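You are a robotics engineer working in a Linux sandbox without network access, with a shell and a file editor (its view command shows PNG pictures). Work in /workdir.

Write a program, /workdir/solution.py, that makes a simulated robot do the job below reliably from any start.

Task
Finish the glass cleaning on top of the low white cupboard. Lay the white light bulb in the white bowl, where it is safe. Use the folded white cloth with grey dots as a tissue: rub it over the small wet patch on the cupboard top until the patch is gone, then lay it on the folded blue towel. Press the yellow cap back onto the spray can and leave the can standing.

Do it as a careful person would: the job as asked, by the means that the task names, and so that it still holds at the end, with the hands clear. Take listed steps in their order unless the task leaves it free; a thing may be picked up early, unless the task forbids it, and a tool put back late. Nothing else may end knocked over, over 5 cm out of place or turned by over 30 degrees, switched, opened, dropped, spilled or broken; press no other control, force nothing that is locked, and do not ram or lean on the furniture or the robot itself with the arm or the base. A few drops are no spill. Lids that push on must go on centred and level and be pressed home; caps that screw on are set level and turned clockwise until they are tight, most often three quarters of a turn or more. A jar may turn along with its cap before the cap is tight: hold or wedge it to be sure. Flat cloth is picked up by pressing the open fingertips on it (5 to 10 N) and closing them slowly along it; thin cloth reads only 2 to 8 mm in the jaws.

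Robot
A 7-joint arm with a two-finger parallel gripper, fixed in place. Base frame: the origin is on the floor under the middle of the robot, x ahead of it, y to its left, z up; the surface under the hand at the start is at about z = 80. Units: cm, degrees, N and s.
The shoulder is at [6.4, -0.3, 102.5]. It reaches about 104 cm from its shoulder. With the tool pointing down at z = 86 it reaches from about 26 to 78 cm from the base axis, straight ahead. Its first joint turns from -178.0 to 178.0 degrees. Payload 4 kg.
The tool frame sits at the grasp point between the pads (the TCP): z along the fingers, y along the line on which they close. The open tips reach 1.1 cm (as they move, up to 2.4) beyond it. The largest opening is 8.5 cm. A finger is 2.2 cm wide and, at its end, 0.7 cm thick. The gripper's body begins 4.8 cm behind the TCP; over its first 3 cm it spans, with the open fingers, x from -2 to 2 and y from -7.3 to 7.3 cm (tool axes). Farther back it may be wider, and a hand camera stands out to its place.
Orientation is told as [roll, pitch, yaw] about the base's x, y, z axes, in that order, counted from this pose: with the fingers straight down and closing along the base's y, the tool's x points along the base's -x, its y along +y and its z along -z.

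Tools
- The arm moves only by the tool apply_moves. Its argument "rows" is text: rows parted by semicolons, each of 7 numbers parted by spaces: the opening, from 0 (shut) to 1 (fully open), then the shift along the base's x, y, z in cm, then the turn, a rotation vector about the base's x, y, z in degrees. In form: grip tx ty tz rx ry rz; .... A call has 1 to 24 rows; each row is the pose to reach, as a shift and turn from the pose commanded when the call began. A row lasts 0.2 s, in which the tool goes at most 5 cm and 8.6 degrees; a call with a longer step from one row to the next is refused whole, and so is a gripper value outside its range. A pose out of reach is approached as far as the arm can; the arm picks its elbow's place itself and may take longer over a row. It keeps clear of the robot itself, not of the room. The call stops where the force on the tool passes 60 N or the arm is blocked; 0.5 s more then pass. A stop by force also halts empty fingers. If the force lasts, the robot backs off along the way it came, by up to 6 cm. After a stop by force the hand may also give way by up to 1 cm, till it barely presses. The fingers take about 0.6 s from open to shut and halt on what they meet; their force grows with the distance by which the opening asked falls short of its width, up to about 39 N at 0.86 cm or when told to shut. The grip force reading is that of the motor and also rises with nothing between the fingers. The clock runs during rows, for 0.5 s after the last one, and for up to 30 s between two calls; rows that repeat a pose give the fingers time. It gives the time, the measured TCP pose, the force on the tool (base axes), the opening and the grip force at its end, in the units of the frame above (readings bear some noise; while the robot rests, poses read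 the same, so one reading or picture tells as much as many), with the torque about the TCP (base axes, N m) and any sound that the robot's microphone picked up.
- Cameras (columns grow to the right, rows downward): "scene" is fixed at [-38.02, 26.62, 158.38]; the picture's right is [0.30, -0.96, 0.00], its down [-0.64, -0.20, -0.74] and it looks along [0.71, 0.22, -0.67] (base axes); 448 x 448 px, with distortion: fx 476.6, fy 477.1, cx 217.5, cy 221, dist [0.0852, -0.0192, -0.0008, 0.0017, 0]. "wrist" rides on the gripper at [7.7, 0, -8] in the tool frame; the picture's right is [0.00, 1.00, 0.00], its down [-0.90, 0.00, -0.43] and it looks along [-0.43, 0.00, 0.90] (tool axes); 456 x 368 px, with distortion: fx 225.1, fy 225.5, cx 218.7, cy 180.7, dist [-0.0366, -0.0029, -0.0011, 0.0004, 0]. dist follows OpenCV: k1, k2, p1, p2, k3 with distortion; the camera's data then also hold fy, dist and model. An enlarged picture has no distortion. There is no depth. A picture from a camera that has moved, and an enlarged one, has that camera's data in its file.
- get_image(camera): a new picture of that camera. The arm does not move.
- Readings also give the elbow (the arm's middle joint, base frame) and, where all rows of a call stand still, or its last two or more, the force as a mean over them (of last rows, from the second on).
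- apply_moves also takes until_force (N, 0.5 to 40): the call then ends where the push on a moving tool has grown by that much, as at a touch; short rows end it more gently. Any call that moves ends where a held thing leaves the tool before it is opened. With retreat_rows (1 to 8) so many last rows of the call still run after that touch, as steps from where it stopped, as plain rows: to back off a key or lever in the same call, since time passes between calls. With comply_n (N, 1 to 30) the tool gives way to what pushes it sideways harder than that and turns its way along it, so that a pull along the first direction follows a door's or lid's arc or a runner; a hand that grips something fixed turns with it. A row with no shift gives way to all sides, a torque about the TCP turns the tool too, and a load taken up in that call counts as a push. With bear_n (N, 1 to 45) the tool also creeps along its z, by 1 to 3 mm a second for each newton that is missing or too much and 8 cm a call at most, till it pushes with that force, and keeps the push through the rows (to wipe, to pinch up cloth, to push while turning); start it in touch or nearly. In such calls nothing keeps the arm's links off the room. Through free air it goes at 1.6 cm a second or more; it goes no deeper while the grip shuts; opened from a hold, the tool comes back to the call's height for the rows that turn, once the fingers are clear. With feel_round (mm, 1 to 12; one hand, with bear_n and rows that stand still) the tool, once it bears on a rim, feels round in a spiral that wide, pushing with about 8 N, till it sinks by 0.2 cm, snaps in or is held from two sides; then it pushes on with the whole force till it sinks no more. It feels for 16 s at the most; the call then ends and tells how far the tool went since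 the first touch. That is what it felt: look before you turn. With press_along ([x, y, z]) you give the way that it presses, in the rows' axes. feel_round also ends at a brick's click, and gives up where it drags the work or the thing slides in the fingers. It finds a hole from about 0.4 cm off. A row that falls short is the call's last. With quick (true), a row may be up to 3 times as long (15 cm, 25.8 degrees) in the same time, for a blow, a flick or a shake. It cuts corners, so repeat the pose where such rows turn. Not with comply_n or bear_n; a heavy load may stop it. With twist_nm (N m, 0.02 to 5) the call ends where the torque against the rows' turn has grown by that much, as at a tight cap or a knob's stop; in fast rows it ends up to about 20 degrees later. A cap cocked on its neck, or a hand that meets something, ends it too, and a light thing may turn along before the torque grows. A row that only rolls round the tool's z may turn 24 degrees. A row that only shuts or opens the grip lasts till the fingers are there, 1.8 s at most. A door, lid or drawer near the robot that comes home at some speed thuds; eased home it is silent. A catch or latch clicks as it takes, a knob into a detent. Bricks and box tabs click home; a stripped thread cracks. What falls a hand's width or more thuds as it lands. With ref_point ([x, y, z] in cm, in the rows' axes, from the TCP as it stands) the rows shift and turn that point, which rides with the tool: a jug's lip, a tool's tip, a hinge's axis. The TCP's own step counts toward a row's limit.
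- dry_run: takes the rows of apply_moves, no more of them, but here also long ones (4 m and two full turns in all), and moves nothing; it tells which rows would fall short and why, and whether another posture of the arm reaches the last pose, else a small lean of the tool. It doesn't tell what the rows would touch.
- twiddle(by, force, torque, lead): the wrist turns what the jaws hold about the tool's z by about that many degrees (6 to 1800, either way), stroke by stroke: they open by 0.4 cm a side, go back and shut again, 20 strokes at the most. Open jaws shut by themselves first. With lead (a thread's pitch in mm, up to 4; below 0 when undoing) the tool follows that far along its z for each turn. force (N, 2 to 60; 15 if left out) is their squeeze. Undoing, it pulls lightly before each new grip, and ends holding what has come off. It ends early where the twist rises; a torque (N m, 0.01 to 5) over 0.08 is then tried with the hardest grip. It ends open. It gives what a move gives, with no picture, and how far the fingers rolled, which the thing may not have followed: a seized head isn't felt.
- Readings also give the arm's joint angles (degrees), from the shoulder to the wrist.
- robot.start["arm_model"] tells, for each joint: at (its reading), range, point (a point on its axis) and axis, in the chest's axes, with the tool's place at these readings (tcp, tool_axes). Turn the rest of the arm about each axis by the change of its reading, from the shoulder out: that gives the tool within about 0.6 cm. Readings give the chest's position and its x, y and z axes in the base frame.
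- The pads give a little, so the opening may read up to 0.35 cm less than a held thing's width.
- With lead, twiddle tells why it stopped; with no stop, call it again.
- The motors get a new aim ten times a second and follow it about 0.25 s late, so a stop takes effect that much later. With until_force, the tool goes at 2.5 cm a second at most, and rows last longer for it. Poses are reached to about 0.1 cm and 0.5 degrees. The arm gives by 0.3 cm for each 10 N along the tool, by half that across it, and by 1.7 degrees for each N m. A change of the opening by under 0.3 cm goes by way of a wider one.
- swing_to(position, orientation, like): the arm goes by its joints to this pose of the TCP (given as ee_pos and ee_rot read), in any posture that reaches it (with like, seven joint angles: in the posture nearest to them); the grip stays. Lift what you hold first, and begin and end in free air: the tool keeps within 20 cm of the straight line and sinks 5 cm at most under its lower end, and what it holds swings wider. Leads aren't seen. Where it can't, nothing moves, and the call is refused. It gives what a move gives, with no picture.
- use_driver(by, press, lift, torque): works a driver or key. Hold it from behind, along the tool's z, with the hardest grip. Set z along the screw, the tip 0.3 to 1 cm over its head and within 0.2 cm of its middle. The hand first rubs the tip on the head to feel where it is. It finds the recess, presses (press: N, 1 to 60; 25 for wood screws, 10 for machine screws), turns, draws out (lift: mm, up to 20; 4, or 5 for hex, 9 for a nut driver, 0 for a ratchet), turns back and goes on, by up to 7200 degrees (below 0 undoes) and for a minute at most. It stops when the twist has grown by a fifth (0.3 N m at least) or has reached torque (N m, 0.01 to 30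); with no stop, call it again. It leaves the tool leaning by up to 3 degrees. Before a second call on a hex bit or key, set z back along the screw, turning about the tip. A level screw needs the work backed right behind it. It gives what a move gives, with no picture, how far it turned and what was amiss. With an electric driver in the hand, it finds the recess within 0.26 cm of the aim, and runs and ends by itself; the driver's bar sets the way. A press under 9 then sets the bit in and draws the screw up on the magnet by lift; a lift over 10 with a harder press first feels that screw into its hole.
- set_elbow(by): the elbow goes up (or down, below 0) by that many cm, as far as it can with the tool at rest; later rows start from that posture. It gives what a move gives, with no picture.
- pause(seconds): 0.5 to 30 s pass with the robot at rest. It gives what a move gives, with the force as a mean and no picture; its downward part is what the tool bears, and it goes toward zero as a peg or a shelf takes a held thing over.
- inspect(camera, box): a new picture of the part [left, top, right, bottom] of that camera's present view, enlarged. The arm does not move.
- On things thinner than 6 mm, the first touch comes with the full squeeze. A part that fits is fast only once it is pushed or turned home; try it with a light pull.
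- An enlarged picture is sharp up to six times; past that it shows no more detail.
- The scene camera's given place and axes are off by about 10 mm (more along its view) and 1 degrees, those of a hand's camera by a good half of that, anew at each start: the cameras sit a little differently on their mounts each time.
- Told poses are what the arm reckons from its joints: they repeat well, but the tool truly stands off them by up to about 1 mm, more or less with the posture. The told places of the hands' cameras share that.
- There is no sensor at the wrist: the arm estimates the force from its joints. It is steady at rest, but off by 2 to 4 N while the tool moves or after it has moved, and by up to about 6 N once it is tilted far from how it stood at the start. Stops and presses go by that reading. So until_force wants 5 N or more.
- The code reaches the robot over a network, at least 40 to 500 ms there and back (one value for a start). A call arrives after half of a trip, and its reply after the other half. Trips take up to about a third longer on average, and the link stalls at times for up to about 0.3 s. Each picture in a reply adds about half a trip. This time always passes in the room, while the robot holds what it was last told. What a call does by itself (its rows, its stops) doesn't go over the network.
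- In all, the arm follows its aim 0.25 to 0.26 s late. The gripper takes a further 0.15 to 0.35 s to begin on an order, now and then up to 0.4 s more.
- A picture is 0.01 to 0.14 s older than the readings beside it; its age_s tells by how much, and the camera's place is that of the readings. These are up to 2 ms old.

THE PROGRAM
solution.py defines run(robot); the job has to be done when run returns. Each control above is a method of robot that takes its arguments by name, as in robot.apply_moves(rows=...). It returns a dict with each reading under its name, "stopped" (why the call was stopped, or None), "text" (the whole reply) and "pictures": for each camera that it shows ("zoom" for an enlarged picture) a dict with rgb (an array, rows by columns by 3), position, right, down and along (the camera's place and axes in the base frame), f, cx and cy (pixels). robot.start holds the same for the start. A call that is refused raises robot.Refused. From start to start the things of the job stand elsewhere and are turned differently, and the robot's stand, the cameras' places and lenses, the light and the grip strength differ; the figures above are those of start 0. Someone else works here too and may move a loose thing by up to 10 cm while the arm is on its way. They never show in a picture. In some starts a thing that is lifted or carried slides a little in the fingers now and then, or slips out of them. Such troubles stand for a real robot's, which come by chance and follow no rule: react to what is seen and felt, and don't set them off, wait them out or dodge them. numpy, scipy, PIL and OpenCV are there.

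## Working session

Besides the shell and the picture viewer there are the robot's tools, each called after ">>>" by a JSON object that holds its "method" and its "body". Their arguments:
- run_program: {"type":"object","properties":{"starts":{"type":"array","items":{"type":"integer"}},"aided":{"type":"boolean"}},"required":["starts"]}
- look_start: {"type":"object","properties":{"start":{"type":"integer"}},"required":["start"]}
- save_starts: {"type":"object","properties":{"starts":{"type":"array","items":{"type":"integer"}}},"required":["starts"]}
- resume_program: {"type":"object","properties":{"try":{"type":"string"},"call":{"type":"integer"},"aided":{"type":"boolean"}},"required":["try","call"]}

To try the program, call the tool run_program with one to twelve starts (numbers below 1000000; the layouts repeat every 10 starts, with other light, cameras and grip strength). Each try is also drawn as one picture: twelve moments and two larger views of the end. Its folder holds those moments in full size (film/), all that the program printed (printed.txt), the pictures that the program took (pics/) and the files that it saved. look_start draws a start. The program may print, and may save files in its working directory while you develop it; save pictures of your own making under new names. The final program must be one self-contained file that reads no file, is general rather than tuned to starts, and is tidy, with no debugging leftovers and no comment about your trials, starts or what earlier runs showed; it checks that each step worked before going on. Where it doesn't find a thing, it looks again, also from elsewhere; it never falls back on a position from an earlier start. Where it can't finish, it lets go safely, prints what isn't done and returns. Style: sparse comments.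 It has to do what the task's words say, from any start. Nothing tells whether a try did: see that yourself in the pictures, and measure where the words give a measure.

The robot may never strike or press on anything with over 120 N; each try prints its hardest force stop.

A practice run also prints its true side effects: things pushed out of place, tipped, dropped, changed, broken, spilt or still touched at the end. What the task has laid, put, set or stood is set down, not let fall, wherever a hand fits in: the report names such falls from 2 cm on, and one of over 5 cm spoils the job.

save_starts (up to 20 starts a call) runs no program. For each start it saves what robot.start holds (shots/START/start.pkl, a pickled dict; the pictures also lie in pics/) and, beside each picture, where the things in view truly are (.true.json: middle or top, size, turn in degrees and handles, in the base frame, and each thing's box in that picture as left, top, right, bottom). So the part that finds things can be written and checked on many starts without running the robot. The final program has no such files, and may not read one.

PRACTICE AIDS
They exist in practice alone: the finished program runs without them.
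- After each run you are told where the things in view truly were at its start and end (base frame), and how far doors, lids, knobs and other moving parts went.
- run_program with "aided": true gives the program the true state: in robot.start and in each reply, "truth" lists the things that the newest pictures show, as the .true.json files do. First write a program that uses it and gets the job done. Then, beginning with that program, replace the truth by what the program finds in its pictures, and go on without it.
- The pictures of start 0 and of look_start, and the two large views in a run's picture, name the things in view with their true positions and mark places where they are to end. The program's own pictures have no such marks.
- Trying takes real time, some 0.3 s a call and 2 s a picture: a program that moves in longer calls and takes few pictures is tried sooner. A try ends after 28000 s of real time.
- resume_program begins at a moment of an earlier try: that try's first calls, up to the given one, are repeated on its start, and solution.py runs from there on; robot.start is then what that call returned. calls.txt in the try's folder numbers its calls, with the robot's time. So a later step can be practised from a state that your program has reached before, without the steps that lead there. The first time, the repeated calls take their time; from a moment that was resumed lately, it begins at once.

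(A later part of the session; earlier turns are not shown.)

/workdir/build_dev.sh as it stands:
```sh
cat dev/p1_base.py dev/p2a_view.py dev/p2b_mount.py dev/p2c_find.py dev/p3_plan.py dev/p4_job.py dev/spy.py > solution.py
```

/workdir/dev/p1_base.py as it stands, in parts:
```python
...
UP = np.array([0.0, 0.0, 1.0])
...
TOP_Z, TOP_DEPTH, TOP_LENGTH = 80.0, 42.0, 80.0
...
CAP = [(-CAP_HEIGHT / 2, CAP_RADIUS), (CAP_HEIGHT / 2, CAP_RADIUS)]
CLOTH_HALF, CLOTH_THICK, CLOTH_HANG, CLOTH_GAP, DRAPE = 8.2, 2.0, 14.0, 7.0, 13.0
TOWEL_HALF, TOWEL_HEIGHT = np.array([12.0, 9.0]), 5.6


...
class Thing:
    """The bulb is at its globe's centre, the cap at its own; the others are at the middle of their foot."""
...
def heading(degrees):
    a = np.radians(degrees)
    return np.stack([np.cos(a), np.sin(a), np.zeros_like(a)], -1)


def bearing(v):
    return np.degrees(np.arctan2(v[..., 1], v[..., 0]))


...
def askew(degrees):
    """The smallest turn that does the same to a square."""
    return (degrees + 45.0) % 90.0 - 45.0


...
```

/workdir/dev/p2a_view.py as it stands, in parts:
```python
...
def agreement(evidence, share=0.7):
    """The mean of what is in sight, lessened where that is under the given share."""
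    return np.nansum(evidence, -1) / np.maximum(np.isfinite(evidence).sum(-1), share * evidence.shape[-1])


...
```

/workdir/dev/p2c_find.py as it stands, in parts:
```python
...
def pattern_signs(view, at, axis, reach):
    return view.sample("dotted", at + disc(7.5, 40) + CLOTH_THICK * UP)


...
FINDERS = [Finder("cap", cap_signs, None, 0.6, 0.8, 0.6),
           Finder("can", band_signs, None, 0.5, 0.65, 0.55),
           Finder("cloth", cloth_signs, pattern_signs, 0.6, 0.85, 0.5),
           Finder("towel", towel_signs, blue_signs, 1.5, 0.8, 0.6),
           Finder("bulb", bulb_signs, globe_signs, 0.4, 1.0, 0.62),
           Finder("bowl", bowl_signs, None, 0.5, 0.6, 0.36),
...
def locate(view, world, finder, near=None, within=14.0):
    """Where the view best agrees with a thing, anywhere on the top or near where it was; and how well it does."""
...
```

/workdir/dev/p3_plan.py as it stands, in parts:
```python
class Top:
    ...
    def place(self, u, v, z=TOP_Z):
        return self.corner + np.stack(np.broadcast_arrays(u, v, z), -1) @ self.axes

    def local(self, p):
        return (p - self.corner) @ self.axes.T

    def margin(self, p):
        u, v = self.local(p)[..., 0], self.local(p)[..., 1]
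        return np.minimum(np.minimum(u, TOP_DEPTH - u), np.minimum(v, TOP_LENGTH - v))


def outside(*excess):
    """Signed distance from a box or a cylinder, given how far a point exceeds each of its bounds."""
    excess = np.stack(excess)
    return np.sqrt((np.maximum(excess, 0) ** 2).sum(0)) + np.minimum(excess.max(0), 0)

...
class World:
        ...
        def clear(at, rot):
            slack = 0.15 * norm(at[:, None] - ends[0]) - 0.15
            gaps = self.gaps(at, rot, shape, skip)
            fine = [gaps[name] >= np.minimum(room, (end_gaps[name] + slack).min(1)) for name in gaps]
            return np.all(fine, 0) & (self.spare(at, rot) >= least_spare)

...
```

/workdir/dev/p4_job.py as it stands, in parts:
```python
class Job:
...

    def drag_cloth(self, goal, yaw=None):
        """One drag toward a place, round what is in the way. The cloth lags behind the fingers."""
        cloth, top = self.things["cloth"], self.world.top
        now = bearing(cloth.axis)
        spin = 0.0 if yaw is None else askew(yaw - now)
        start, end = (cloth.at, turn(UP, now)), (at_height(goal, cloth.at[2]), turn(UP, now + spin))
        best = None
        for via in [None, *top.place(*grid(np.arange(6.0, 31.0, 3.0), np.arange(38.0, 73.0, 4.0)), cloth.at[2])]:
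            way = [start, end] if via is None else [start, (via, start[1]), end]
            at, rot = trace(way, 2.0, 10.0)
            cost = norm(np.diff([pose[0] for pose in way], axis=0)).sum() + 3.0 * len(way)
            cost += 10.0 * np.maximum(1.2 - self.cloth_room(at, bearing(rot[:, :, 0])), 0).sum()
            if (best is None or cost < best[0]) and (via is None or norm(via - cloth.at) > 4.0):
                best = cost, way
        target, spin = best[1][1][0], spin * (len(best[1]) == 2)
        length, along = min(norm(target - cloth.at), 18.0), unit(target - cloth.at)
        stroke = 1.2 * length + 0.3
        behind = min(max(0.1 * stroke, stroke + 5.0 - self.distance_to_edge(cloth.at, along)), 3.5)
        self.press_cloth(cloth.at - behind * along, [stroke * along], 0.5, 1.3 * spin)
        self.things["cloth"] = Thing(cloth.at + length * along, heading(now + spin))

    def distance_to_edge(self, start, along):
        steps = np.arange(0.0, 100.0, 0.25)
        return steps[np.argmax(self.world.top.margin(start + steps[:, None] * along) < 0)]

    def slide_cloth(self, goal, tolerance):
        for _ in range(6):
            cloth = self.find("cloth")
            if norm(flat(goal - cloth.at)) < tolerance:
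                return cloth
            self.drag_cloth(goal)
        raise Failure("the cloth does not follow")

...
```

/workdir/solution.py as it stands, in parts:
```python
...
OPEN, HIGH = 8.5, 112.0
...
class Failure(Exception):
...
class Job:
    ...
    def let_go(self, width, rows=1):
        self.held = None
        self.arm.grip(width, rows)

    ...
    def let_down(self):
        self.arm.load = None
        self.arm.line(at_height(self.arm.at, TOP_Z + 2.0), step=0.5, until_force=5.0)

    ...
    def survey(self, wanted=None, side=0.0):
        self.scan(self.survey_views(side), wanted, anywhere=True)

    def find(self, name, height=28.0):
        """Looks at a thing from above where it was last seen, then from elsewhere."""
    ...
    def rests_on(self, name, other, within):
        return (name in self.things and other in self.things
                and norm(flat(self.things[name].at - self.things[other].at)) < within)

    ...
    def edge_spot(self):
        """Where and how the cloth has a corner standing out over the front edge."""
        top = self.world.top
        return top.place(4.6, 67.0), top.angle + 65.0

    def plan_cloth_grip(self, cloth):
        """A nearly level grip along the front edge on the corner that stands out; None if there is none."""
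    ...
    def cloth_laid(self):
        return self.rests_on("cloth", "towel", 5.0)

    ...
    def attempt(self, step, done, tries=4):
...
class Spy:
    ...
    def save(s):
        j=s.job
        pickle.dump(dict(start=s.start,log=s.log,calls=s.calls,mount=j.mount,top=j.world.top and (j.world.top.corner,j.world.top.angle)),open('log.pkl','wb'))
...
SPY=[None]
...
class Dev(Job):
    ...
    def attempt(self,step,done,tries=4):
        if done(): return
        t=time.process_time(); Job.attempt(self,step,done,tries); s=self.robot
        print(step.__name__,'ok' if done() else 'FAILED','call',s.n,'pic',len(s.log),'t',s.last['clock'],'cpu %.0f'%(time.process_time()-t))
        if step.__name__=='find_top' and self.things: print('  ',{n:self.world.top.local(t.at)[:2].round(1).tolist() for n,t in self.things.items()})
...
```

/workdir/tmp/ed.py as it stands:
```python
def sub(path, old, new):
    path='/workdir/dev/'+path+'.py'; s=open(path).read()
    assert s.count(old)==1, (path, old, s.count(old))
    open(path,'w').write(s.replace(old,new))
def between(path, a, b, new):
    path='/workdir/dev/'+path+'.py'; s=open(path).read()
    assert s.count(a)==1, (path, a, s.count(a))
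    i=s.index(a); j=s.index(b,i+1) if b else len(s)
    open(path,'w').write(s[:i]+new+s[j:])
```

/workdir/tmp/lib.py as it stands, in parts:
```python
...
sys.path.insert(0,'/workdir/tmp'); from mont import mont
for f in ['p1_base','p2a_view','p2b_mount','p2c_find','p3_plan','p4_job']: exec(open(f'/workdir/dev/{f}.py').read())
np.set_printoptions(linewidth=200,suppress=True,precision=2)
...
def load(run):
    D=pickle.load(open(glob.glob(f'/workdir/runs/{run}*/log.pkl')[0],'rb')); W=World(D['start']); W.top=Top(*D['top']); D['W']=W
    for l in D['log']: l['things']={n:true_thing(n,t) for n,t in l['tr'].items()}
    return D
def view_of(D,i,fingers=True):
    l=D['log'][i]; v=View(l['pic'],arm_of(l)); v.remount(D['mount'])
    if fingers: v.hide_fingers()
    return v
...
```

View /workdir/tmp/o.png

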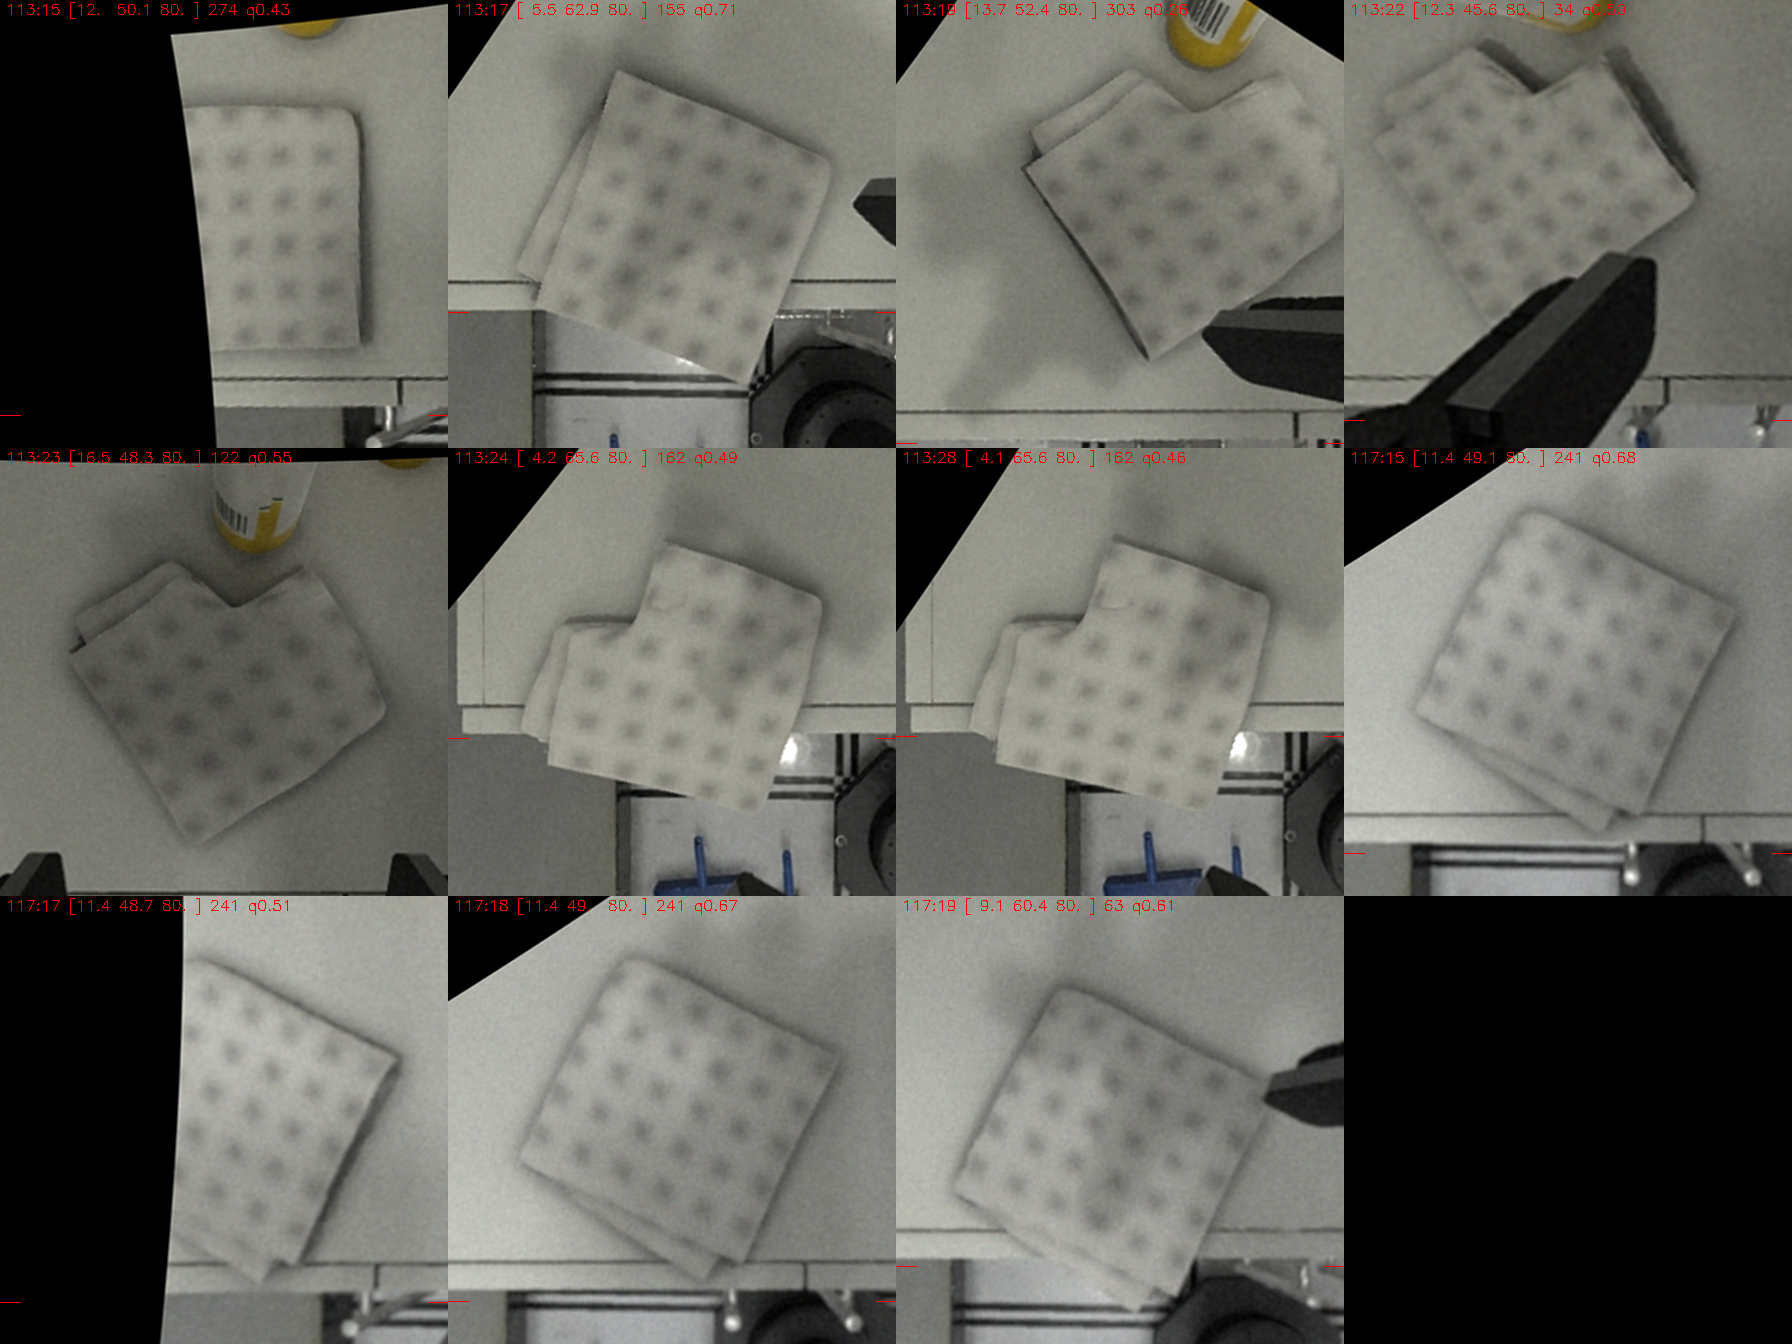

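```bash
cd /workdir && cat > tmp/m3.py <<'E'
exec(open('/workdir/tmp/lib.py').read())
rows=[]
for run in ['018_start50','018_start53','019_start106','021_start113','021_start116','021_start117','021_start112','022_start204']:
    D=load(run); W=D['W']
    for i,l in enumerate(D['log']):
        if run=='021_start113' and i>33: break
        if i<2: continue
        v=view_of(D,i)
        W.things.clear()
        fs=[f for f in l['fits'] if f[0]=='towel']
        W.things['towel']=Thing(W.top.place(12,21),heading(W.top.angle))
        th,q=locate(v,W,FINDERS[2])
        p=agreement(pattern_signs(v,th.at,UP,0),0.85)
        vis=np.isfinite(pattern_signs(v,th.at,UP,0)).mean()
        rows.append((run[-3:],i,W.top.local(th.at).round(1),round(float(q),2),round(float(p),2),round(vis,2)))
for r in sorted(rows,key=lambda r:r[3]):
    if r[3]<0.56: print(*r)
print('good p', np.percentile([r[4] for r in rows if r[3]>0.56],[0,5,25,50,100]))
E
time OMP_NUM_THREADS=1 python tmp/m3.py 2>&1 | grep -v Warn
```

```text
t53 37 [40.3 46.5 80. ] -0.06 0.1 1.0
116 21 [34.2 59.6 80. ] -0.06 0.19 1.0
113 7 [38.4 16.5 80. ] -0.05 0.04 0.92
117 28 [29.7 42.1 80. ] -0.03 0.06 0.8
204 20 [ 9.  77.9 80. ] -0.02 0.03 1.0
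t50 22 [40.4 53.2 80. ] -0.01 0.17 1.0
t53 42 [31.2 51.2 80. ] -0.01 0.04 1.0
117 7 [38.2 15.1 80. ] -0.01 0.06 1.0
116 33 [37.7 46.6 80. ] -0.0 0.05 1.0
116 34 [34.2 48.8 80. ] 0.0 0.04 0.98
116 44 [36.9 47.  80. ] 0.0 0.05 1.0
t53 39 [34.3 42.  80. ] 0.01 0.06 1.0
t53 40 [34.2 41.2 80. ] 0.01 0.08 1.0
t53 41 [32.2 43.8 80. ] 0.01 0.03 1.0
116 29 [34.5 48.1 80. ] 0.01 0.04 0.98
117 27 [35.9 51.7 80. ] 0.01 0.05 1.0
117 30 [35.3 51.3 80. ] 0.01 0.03 1.0
t50 27 [33.9 51.9 80. ] 0.02 0.03 1.0
112 27 [33.8 41.1 80. ] 0.02 0.05 1.0
t53 6 [31.1 18.8 80. ] 0.03 0.04 1.0
106 7 [33.1 40.2 80. ] 0.03 0.04 0.6
106 23 [32.3 57.5 80. ] 0.03 0.05 0.98
106 24 [34.2 51.5 80. ] 0.03 0.04 1.0
116 8 [34.  40.1 80. ] 0.03 0.04 0.68
116 27 [35.1 46.  80. ] 0.03 0.04 1.0
116 30 [34.2 52.  80. ] 0.03 0.02 0.72
204 13 [14.1 77.2 80. ] 0.03 0.07 0.7
204 19 [ 8.4 71.7 80. ] 0.03 0.04 1.0
t50 18 [29.4 57.9 80. ] 0.04 0.1 1.0
t53 5 [13.7 60.2 80. ] 0.04 0.03 0.8
106 4 [28.3 71.7 80. ] 0.04 0.04 1.0
113 6 [13.8 60.  80. ] 0.04 0.03 0.78
116 5 [28.3 71.8 80. ] 0.04 0.03 1.0
116 24 [34.3 47.7 80. ] 0.04 0.04 0.98
116 35 [34.9 46.1 80. ] 0.04 0.04 0.9
116 37 [34.1 52.  80. ] 0.04 0.05 0.9
117 8 [27.5 35.3 80. ] 0.04 0.06 0.85
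204 12 [ 9.9 71.3 80. ] 0.04 0.04 1.0
t50 29 [32.4 58.6 80. ] 0.05 0.04 0.92
t53 4 [34.3 45.  80. ] 0.05 0.03 0.85
t53 35 [ 2.2  1.2 80. ] 0.05 0.04 0.7
106 5 [34.1 53.2 80. ] 0.05 0.04 0.78
116 25 [34.2 57.2 80. ] 0.05 0.03 0.78
t50 7 [33.1 40.1 80. ] 0.06 0.04 0.5
t50 26 [34.3 51.1 80. ] 0.06 0.04 1.0
t53 7 [33.1 39.9 80. ] 0.06 0.03 0.42
106 21 [33.9 57.1 80. ] 0.06 0.03 0.8
113 8 [33.4 39.9 80. ] 0.06 0.03 0.4
113 31 [ 4.  58.3 80. ] 0.06 0.04 0.45
116 39 [34.7 49.  80. ] 0.06 0.05 0.9
116 40 [38.4 71.3 80. ] 0.06 0.04 0.35
117 33 [39.2 59.8 80. ] 0.06 0.06 0.68
117 44 [39.1 59.6 80. ] 0.06 0.06 0.68
112 29 [35.3 55.  80. ] 0.06 0.04 1.0
112 30 [35.5 55.  80. ] 0.06 0.04 1.0
204 5 [37.8 41.4 80. ] 0.06 0.04 1.0
204 16 [19.7 68.7 80. ] 0.06 0.03 0.8
t53 34 [41.9 79.2 80. ] 0.07 0.14 1.0
106 19 [42.6 78.6 80. ] 0.07 0.16 1.0
116 23 [34.  57.6 80. ] 0.07 0.03 0.75
116 38 [37.9 72.5 80. ] 0.07 0.04 0.2
117 6 [34.6 58.3 80. ] 0.07 0.02 0.9
117 25 [ 7.2  5.2 80. ] 0.07 0.03 1.0
t50 19 [ 6.6  1.6 80. ] 0.08 0.05 1.0
116 36 [38.7 71.7 80. ] 0.08 0.02 0.2
116 41 [34.4 57.8 80. ] 0.08 0.03 1.0
117 29 [ 8.3 72.9 80. ] 0.08 0.04 0.42
112 12 [34.2 34.5 80. ] 0.08 0.04 0.98
112 31 [32.1 44.9 80. ] 0.08 0.03 0.8
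112 32 [38.1 55.6 80. ] 0.08 0.05 0.85
t50 28 [34.9 47.7 80. ] 0.09 0.03 0.98
t53 43 [28.2 43.6 80. ] 0.09 0.03 0.32
106 22 [33.4 57.1 80. ] 0.09 0.05 0.78
116 7 [35.2 40.4 80. ] 0.09 0.04 0.57
117 21 [ 7.1  4.7 80. ] 0.09 0.03 1.0
117 23 [ 7.2  4.5 80. ] 0.09 0.03 1.0
117 34 [ 7.3  4.5 80. ] 0.09 0.03 1.0
112 28 [34.6 54.8 80. ] 0.09 0.04 0.82
t50 5 [24.3 50.4 80. ] 0.1 0.04 0.72
t50 6 [34.6 40.7 80. ] 0.1 0.04 0.38
t50 24 [34.5 55.5 80. ] 0.1 0.04 0.9
106 6 [34.8 40.1 80. ] 0.1 0.04 0.7
116 6 [34.5 60.9 80. ] 0.1 0.04 0.92
116 28 [35.8 46.3 80. ] 0.1 0.03 0.88
116 43 [19.1  9.5 80. ] 0.1 0.03 0.9
117 36 [ 4.8  1.5 80. ] 0.1 0.03 1.0
117 38 [ 7.4  1.5 80. ] 0.1 0.03 1.0
117 40 [ 7.2  5.2 80. ] 0.1 0.03 1.0
112 25 [41.8 75.2 80. ] 0.1 0.09 1.0
113 33 [33.4 14.3 80. ] 0.11 0.03 0.22
116 26 [35.1 52.4 80. ] 0.11 0.03 0.78
t50 4 [25.2 50.  80. ] 0.12 0.04 0.88
t50 25 [34.2 49.1 80. ] 0.12 0.05 0.9
106 25 [36.3 23.  80. ] 0.13 0.02 0.9
113 25 [ 5.8 65.1 80. ] 0.13 0.05 0.35
113 5 [33.3 42.1 80. ] 0.14 0.03 0.72
116 32 [14.3 17.4 85.6] 0.14 0.02 0.55
112 9 [34.2 72.2 80. ] 0.14 0.04 0.98
t53 44 [25.6  5.9 80. ] 0.15 0.03 0.6
117 5 [17.6 41.4 80. ] 0.15 0.03 0.22
112 10 [34.3 58.2 80. ] 0.15 0.04 0.7
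113 27 [ 5.8 63.1 80. ] 0.16 0.08 0.52
113 29 [ 1.9 66.7 80. ] 0.16 0.03 0.35
112 11 [34.6 34.1 80. ] 0.16 0.02 0.72
204 10 [15.7 45.3 80. ] 0.16 0.05 0.4
204 7 [16.1 45.4 80. ] 0.17 0.05 0.48
204 21 [15.9 45.4 80. ] 0.17 0.05 0.45
106 26 [33.4 10.7 80. ] 0.19 0.02 0.55
204 17 [16.1 45.3 80. ] 0.19 0.05 0.48
204 14 [14.7 46.  80. ] 0.21 0.05 0.4
t50 14 [ 8.6 49.8 80. ] 0.23 0.07 0.52
113 20 [18.3 49.6 80. ] 0.26 0.07 0.52
117 31 [ 4.4 69.4 80. ] 0.29 0.06 0.5
117 42 [ 4.3 70.2 80. ] 0.3 0.06 0.5
204 6 [14.3 44.4 80. ] 0.33 0.07 0.55
117 4 [16.9 44.8 80. ] 0.34 0.08 0.55
113 4 [12.9 46.4 80. ] 0.36 0.07 0.48
113 30 [ 3.5 63.7 80. ] 0.36 0.11 1.0
204 11 [13.6 46.2 80. ] 0.37 0.06 0.55
204 18 [13.6 46.3 80. ] 0.38 0.06 0.55
113 19 [16.4 48.3 80. ] 0.41 0.11 1.0
117 16 [11.4 49.2 80. ] 0.41 0.06 0.6
117 32 [ 4.1 69.4 80. ] 0.41 0.11 1.0
t53 3 [13.1 46.5 80. ] 0.42 0.1 0.75
117 43 [ 2.2 70.4 80. ] 0.42 0.1 1.0
106 20 [10.9 22.2 85.6] 0.43 0.09 1.0
113 23 [15.  49.8 80. ] 0.43 0.11 1.0
113 32 [ 4.  65.6 80. ] 0.43 0.1 1.0
116 22 [12.2 21.6 85.6] 0.43 0.09 1.0
204 22 [13.4 46.2 80. ] 0.44 0.08 0.62
113 26 [ 4.1 65.4 80. ] 0.45 0.11 0.98
204 8 [13.5 46.3 80. ] 0.45 0.08 0.65
113 18 [14.7 47.  80. ] 0.46 0.13 0.88
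113 21 [14.8 50.1 80. ] 0.46 0.11 1.0
113 28 [ 4.  65.6 80. ] 0.46 0.11 1.0
204 15 [13.4 46.3 80. ] 0.47 0.09 0.68
106 27 [10.2 22.  85.6] 0.48 0.1 1.0
116 42 [11.8 21.7 85.6] 0.48 0.1 1.0
113 24 [ 4.2 65.6 80. ] 0.49 0.1 1.0
116 31 [11.8 21.7 85.6] 0.49 0.1 1.0
113 22 [12.3 45.6 80. ] 0.5 0.1 0.72
117 22 [ 2.4 68.4 80. ] 0.5 0.12 1.0
112 19 [10.4 51.2 80. ] 0.5 0.07 0.55
117 37 [ 1.9 69.5 80. ] 0.51 0.12 1.0
112 8 [11.  49.7 80. ] 0.51 0.1 0.7
117 26 [ 2.  69.1 80. ] 0.52 0.12 1.0
117 35 [ 1.9 69.4 80. ] 0.52 0.12 1.0
117 39 [ 2.  69.7 80. ] 0.52 0.12 1.0
117 24 [ 2.1 68.6 80. ] 0.53 0.12 1.0
117 41 [ 2.  69.8 80. ] 0.53 0.12 1.0
116 17 [11.5 48.6 80. ] 0.54 0.1 0.72
116 16 [11.4 49.6 80. ] 0.55 0.08 0.65
117 11 [14.8 62.9 80. ] 0.55 0.12 1.0
117 17 [13.2 47.8 80. ] 0.55 0.12 0.8
117 20 [ 3.5 66.7 80. ] 0.55 0.12 1.0
112 20 [11.6 49.1 80. ] 0.55 0.11 0.7
good p [0.08 0.1  0.12 0.12 0.14]
real	1m31.700s
user	1m29.942s
sys	0m1.744s
```

```bash
cd /workdir && cat > tmp/e.py <<'E'
exec(open('/workdir/tmp/ed.py').read())
sub('p2c_find','''cloth_signs, pattern_signs, 0.6, 0.85, 0.5)''','''cloth_signs, pattern_signs, 0.6, 0.85, 0.34)''')
sub('p4_job','''    def drag_cloth(self, goal, yaw=None):
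        """One drag toward a place, round what is in the way. The cloth lags behind the fingers."""
        cloth, top = self.things["cloth"], self.world.top
        now = bearing(cloth.axis)
        spin = 0.0 if yaw is None else askew(yaw - now)
''','''    def drag_cloth(self, goal, spin=0.0):
        """One drag toward a place, round what is in the way. The cloth lags behind the fingers."""
        cloth, top = self.things["cloth"], self.world.top
        now = bearing(cloth.axis)
''')
sub('p4_job','''        stroke = 1.2 * length + 0.3
        behind = min(max(0.1 * stroke, stroke + 5.0 - self.distance_to_edge(cloth.at, along)), 3.5)
''','''        stroke = min(1.2 * length + 0.3, max(top.run_out(cloth.at, along, CLOTH_DROOP), length))
        behind = max(0.1 * stroke, stroke - top.run_out(cloth.at, along, 4.2))
        behind = max(min(behind, 3.5, top.run_out(cloth.at, -along, 0.0) - 4.5), -3.5)
''')
between('p4_job','''    def distance_to_edge(self, start, along):''','''    def slide_cloth(''','')
sub('p3_plan','''        return np.minimum(np.minimum(u, TOP_DEPTH - u), np.minimum(v, TOP_LENGTH - v))
''','''        return np.minimum(np.minimum(u, TOP_DEPTH - u), np.minimum(v, TOP_LENGTH - v))

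    def run_out(self, start, along, margin):
        """How far one can go from a point till one comes this near to the edge ahead."""
        steps = np.arange(0.0, 100.0, 0.25)
        return steps[self.margin(start + steps[:, None] * along) >= margin].max(initial=0.0)
''')
sub('p1_base','''CLOTH_HALF, CLOTH_THICK, CLOTH_HANG, CLOTH_GAP, DRAPE = 8.2, 2.0, 14.0, 7.0, 13.0
''','''CLOTH_HALF, CLOTH_THICK, CLOTH_HANG, CLOTH_GAP, DRAPE = 8.2, 2.0, 14.0, 7.0, 13.0
CLOTH_DROOP = 3.9  # With its middle nearer than this to the edge, the cloth sags over it.
''')
E
grep -n "distance_to_edge\|edge_spot" dev/p4_job.py; grep -h "spot cloth" runs/021*/printed.txt | head; cat > tmp/m4.py <<'E'
exec(open('/workdir/tmp/lib.py').read())
for f in sorted(glob.glob('/workdir/runs/021*/log.pkl')+glob.glob('/workdir/runs/01[89]*/log.pkl')):
    run=f.split('/')[-2]
    try: D=load(run)
    except Exception as e: continue
    top=D['W'].top; out=[]
    for i,l in enumerate(D['log']):
        c=[c for c in D['calls'] if c['n']==l['n']][0]
        if 'take_cloth' in c['where'] and 'look' in c['where']:
            f=max([f for f in l['fits'] if f[0]=='cloth'],key=lambda f:f[-1]); out.append('%s %.0f'%(top.local(f[4])[:2].round(1),askew(bearing(f[5])-top.angle-65)))
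    print(run,' | '.join(out[:6]))
E
OMP_NUM_THREADS=1 python tmp/m4.py
```

```text
380:        behind = min(max(0.1 * stroke, stroke + 5.0 - self.distance_to_edge(cloth.at, along)), 3.5)
384:    def distance_to_edge(self, start, along):
400:        cost = norm(aside - spot) + 0.5 * norm(aside - self.edge_spot()[0]) - 5.0 * np.minimum(room, 2.5)
440:    def edge_spot(self):
473:            self.drag_cloth(*self.edge_spot())
  spot cloth pic 14 err 0.0 at [14.  59.8 80. ] from [14.4 65.5 80. ]
  spot cloth pic 22 err 0.0 at [16.4 48.3 80. ] from [ 5.5 62.9 80. ]
  spot cloth pic 14 err 0.0 at [12.9 53.9 80. ] from [11. 48. 80.]
  spot cloth pic 19 err 0.0 at [ 5.  61.7 80. ] from [ 4.6 66.9 80. ]
  spot cloth pic 10 err 0.0 at [15.  58.3 80. ] from [14.8 63.6 80. ]
  spot cloth pic 19 err 0.0 at [ 9.1 60.4 80. ] from [ 5.  65.8 80. ]
  spot cloth pic 10 err 0.0 at [15.6 56.8 80. ] from [15.  62.1 80. ]
  spot cloth pic 19 err 0.0 at [ 7.1 60.6 80. ] from [ 5.  65.8 80. ]
018_start50 [10.2 52.8] -4 | [ 6.2 64.3] 6 | [ 4.8 66.8] -0 | [ 5.7 66.7] 13 | [ 4.7 67.2] -0
018_start53 [ 9.  51.1] 35 | [ 5.  63.1] 11 | [ 4.3 61.5] 3
019_start101 [11.1 49.7] 27 | [ 5.5 62. ] 4 | [ 5.5 61.9] 4
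019_start102 
019_start104 [11.2 49.8] 41 | [ 5.  61.4] 5 | [ 4.5 65.7] -0
019_start105 [11.1 49.4] -27 | [ 7.6 62.5] -1 | [ 5.4 66.4] 2
019_start106 [11.7 49.1] -24 | [ 7.8 62.2] -4 | [ 5.6 66.2] 0
019_start107 [ 7.8 51.6] 1 | [ 5.3 64.2] -6
021_start110 [ 8.  51.6] -2 | [ 5.4 64.3] 4
021_start111 [ 7.5 51.1] 24 | [ 4.6 64.8] -4
021_start112 [11.5 49.4] -40 | [ 8.2 62.4] -3 | [ 6.  66.3] 4 | [ 4.7 67. ] -1
021_start113 [11.8 50.8] 24 | [ 5.5 62.9] 0 | [13.7 52.4] -32 | [16.5 48.3] -33 | [ 4.2 65.6] 7 | [ 4.1 65.6] 7
021_start114 [11.7 50.4] 38 | [ 5.  61.7] 5
021_start115 [11.1 48. ] -33 | [ 7.4 62.9] 2 | [ 5.5 66.2] 2
021_start116 [11.5 49.4] -23 | [ 8.  62.4] -3 | [ 5.8 66. ] 0
021_start117 [11.4 49. ] -4 | [ 9.1 60.4] -2 | [ 3.5 66.7] 1 | [ 2.4 68.4] 28 | [ 2.1 68.6] 26 | [ 2.  69.1] 26
021_start118 [11.2 49.6] 45 | [ 5.1 62. ] 3
021_start119 [11.3 48.1] 34 | [ 5.6 60.9] -0
021_start127 [11.4 49. ] 0 | [ 7.1 60.6] 0 | [ 5.3 65.8] -3
021_start129 [11.9 50.3] 37 | [ 5.2 62.5] 2
```

```bash
cd /workdir && sed -i 's/max(top.run_out(cloth.at, along, CLOTH_DROOP), length))/max(top.run_out(cloth.at, along, CLOTH_DROOP + 0.3), length))/; s/behind = max(0.1 \* stroke, stroke - top.run_out(cloth.at, along, 4.2))/behind = max(0.1 * stroke, stroke + 5.0 - top.run_out(cloth.at, along, 0.0))/' tmp/e.py && cat >> tmp/e.py <<'E'
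between('p4_job','''    def take_cloth(self):''','''        arm.opening = CLOTH_GAP / OPEN''','''    def present_cloth(self):
        """Slides the cloth till a corner stands out over the front edge, another one after a miss; returns the grip."""
        top, (goal, yaw) = self.world.top, self.edge_spot()
        for _ in range(10):
            cloth, missed = self.find("cloth"), "cloth" in self.missed
            self.missed.discard("cloth")
            if missed or top.margin(cloth.at) < CLOTH_DROOP:
                self.drag_cloth(top.place(11.0, 63.0), 55.0 * missed)
                continue
            grip = top.margin(cloth.at) < 8.0 and self.plan_cloth_grip(cloth)
            if grip:
                return grip
            self.drag_cloth(goal, askew(yaw - bearing(cloth.axis)))
        raise Failure("the cloth does not come to the edge")

    def take_cloth(self):
        """Grips the cloth at the front edge and lifts it; returns how it lay from the hand."""
        grip = self.present_cloth()
        arm, top, cloth = self.arm, self.world.top, self.things["cloth"]
''')
sub('p4_job','''            raise Failure(f"missed the {name}")''','''            self.missed.add(name)
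            raise Failure(f"missed the {name}")''')
sub('p4_job','''        except Failure:
            if arm.load is not None:
                self.let_down()
        self.let_go(''','''        except Failure:
            if arm.load is not None:
                self.let_down()
        if arm.load is None:
            self.things.pop(self.held, None)
        self.let_go(''')
sub('p4_job','''        arm = self.arm
        self.find("towel", 32.0)
        if self.cloth_laid():
            return
''','''        arm = self.arm
        if "cloth" not in self.things:
            self.find("cloth")
        if self.cloth_laid():
            return
        self.find("towel", 32.0)
''')
sub('p4_job','''        return self.rests_on("cloth", "towel", 5.0)
''','''        if not self.rests_on("cloth", "towel", 9.0):
            return False
        cloth, towel = self.things["cloth"], self.things["towel"]
        return abs((cloth.at - towel.at) @ np.cross(UP, towel.axis)) < 5.5
''')
sub('p4_job','''    def attempt(self, step, done, tries=4):''','''    def attempt(self, step, done, tries=6):''')
sub('p4_job','''            self.survey()
            if all(''','''            with suppress(Failure):
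                self.survey()
            if all(''')
sub('spy','''def attempt(self,step,done,tries=4):''','''def attempt(self,step,done,tries=6):''')
E
python tmp/e.py && cat > dev/x_drop.py <<'E'

# dev only: drops what is carried by opening the fingers at a chosen row
class Dropper(Spy):
    plan={}; left=None
    def __getattr__(s,name):
        call=Spy.__getattr__(s,name)
        if name!='apply_moves': return call
        def moves(**kw):
            job=s.job; held=job.held if job.arm.load is not None else None
            if not held: s.left=None
            if not held or not s.plan.get(held): return call(**kw)
            if s.left is None: s.left=s.plan[held][0]
            rows=[np.array(r.split(),float) for r in kw['rows'].split(';')]
            if s.left>len(rows): s.left-=len(rows); return call(**kw)
            k=s.left; s.left=None; s.plan[held].pop(0); fmt=lambda R:'; '.join(' '.join('%.3f'%x for x in r) for r in R)
            g=rows[0][0]; wide=min(1.,(job.arm.width+(2.5 if held=='cloth' else 0.8))/OPEN)
            r=call(rows=fmt(rows[:k]))
            print('  DROP',held,'row',k,'at',job.world.top.local(np.array(r['ee_pos'])).round(1),'call',s.n)
            call(rows=fmt([[wide,0,0,0,0,0,0]]*5)); r=dict(call(rows=fmt([[g,0,0,0,0,0,0]]*2)))
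            r['stopped']='stopped in row %d: the held thing left the tool'%k
            return r
        return moves
def run(robot):
    SPY[0]=robot=Dropper(robot); robot.job=job=Dev(robot)
    rng=np.random.default_rng(int(abs(sum(robot.start['ee_pos']))*1000)+SEED)
    robot.plan=PLAN(rng); print(robot.plan)
    try:
        job.attempt(job.find_top,lambda: job.things)
        for step,done in STEPS(job): job.attempt(step,done)
        job.survey(); print('END',[(s.__name__,bool(d())) for s,d in STEPS(job)])
    finally: robot.save()
E
cat > dev/x_d1.py <<'E'
SEED=0
PLAN=lambda rng: dict(cloth=[int(rng.integers(8,34)) for _ in range(2)],cap=[int(rng.integers(9,20))])
STEPS=lambda j: [(j.stow_bulb,j.bulb_stowed),(j.lay_cloth,j.cloth_laid),(j.fit_cap,j.cap_fitted)]
E
sh build_dev.sh; cat dev/x_drop.py dev/x_d1.py >> solution.py; python -c "import solution"; python - <<'E'
exec(open('/workdir/tmp/lib.py').read())
D=load('021_start115')
for c in D['calls']:
    if c['name']=='apply_moves' and any(w in c['where'] for w in ('lay_cloth','fit_cap','stow_bulb')) and c['r']['gripper_width']<6.6 and c['r']['grip_force']>5: print(c['n'],[w for w in c['where'] if w not in('call','send','follow','line')][-3:],len(c['kw']['rows'].split(';')),D['W'].top.local(np.array(c['r']['ee_pos'])).round(0))
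E
```

```text
17 ['stow_bulb', 'grip', 'stay'] 4 [31. 70. 83.]
18 ['attempt', 'attempt', 'stow_bulb'] 5 [30. 70. 86.]
19 ['stow_bulb', 'bring', 'travel'] 24 [30. 26. 95.]
20 ['stow_bulb', 'bring', 'travel'] 5 [34. 17. 94.]
22 ['attempt', 'attempt', 'stow_bulb'] 5 [34. 17. 88.]
23 ['attempt', 'stow_bulb', 'lower'] 17 [34. 17. 84.]
103 ['take_cloth', 'grip', 'stay'] 4 [-2. 62. 82.]
104 ['attempt', 'lay_cloth', 'take_cloth'] 14 [ 5. 62. 97.]
105 ['lay_cloth', 'bring', 'travel'] 21 [ 10.  21. 102.]
107 ['attempt', 'attempt', 'lay_cloth'] 16 [ 3. 21. 90.]
108 ['attempt', 'lay_cloth', 'lower'] 9 [ 3. 21. 89.]
109 ['attempt', 'attempt', 'lay_cloth'] 2 [ 3. 21. 90.]
122 ['fit_cap', 'grip', 'stay'] 3 [33. 36. 83.]
123 ['attempt', 'attempt', 'fit_cap'] 5 [33. 36. 87.]
124 ['fit_cap', 'bring', 'travel'] 14 [ 26.  51. 104.]
126 ['attempt', 'attempt', 'fit_cap'] 5 [ 32.  54. 104.]
127 ['attempt', 'attempt', 'fit_cap'] 3 [ 32.  54. 102.]
128 ['attempt', 'attempt', 'fit_cap'] 15 [32. 54. 99.]
129 ['attempt', 'attempt', 'fit_cap'] 18 [32. 54. 99.]
```

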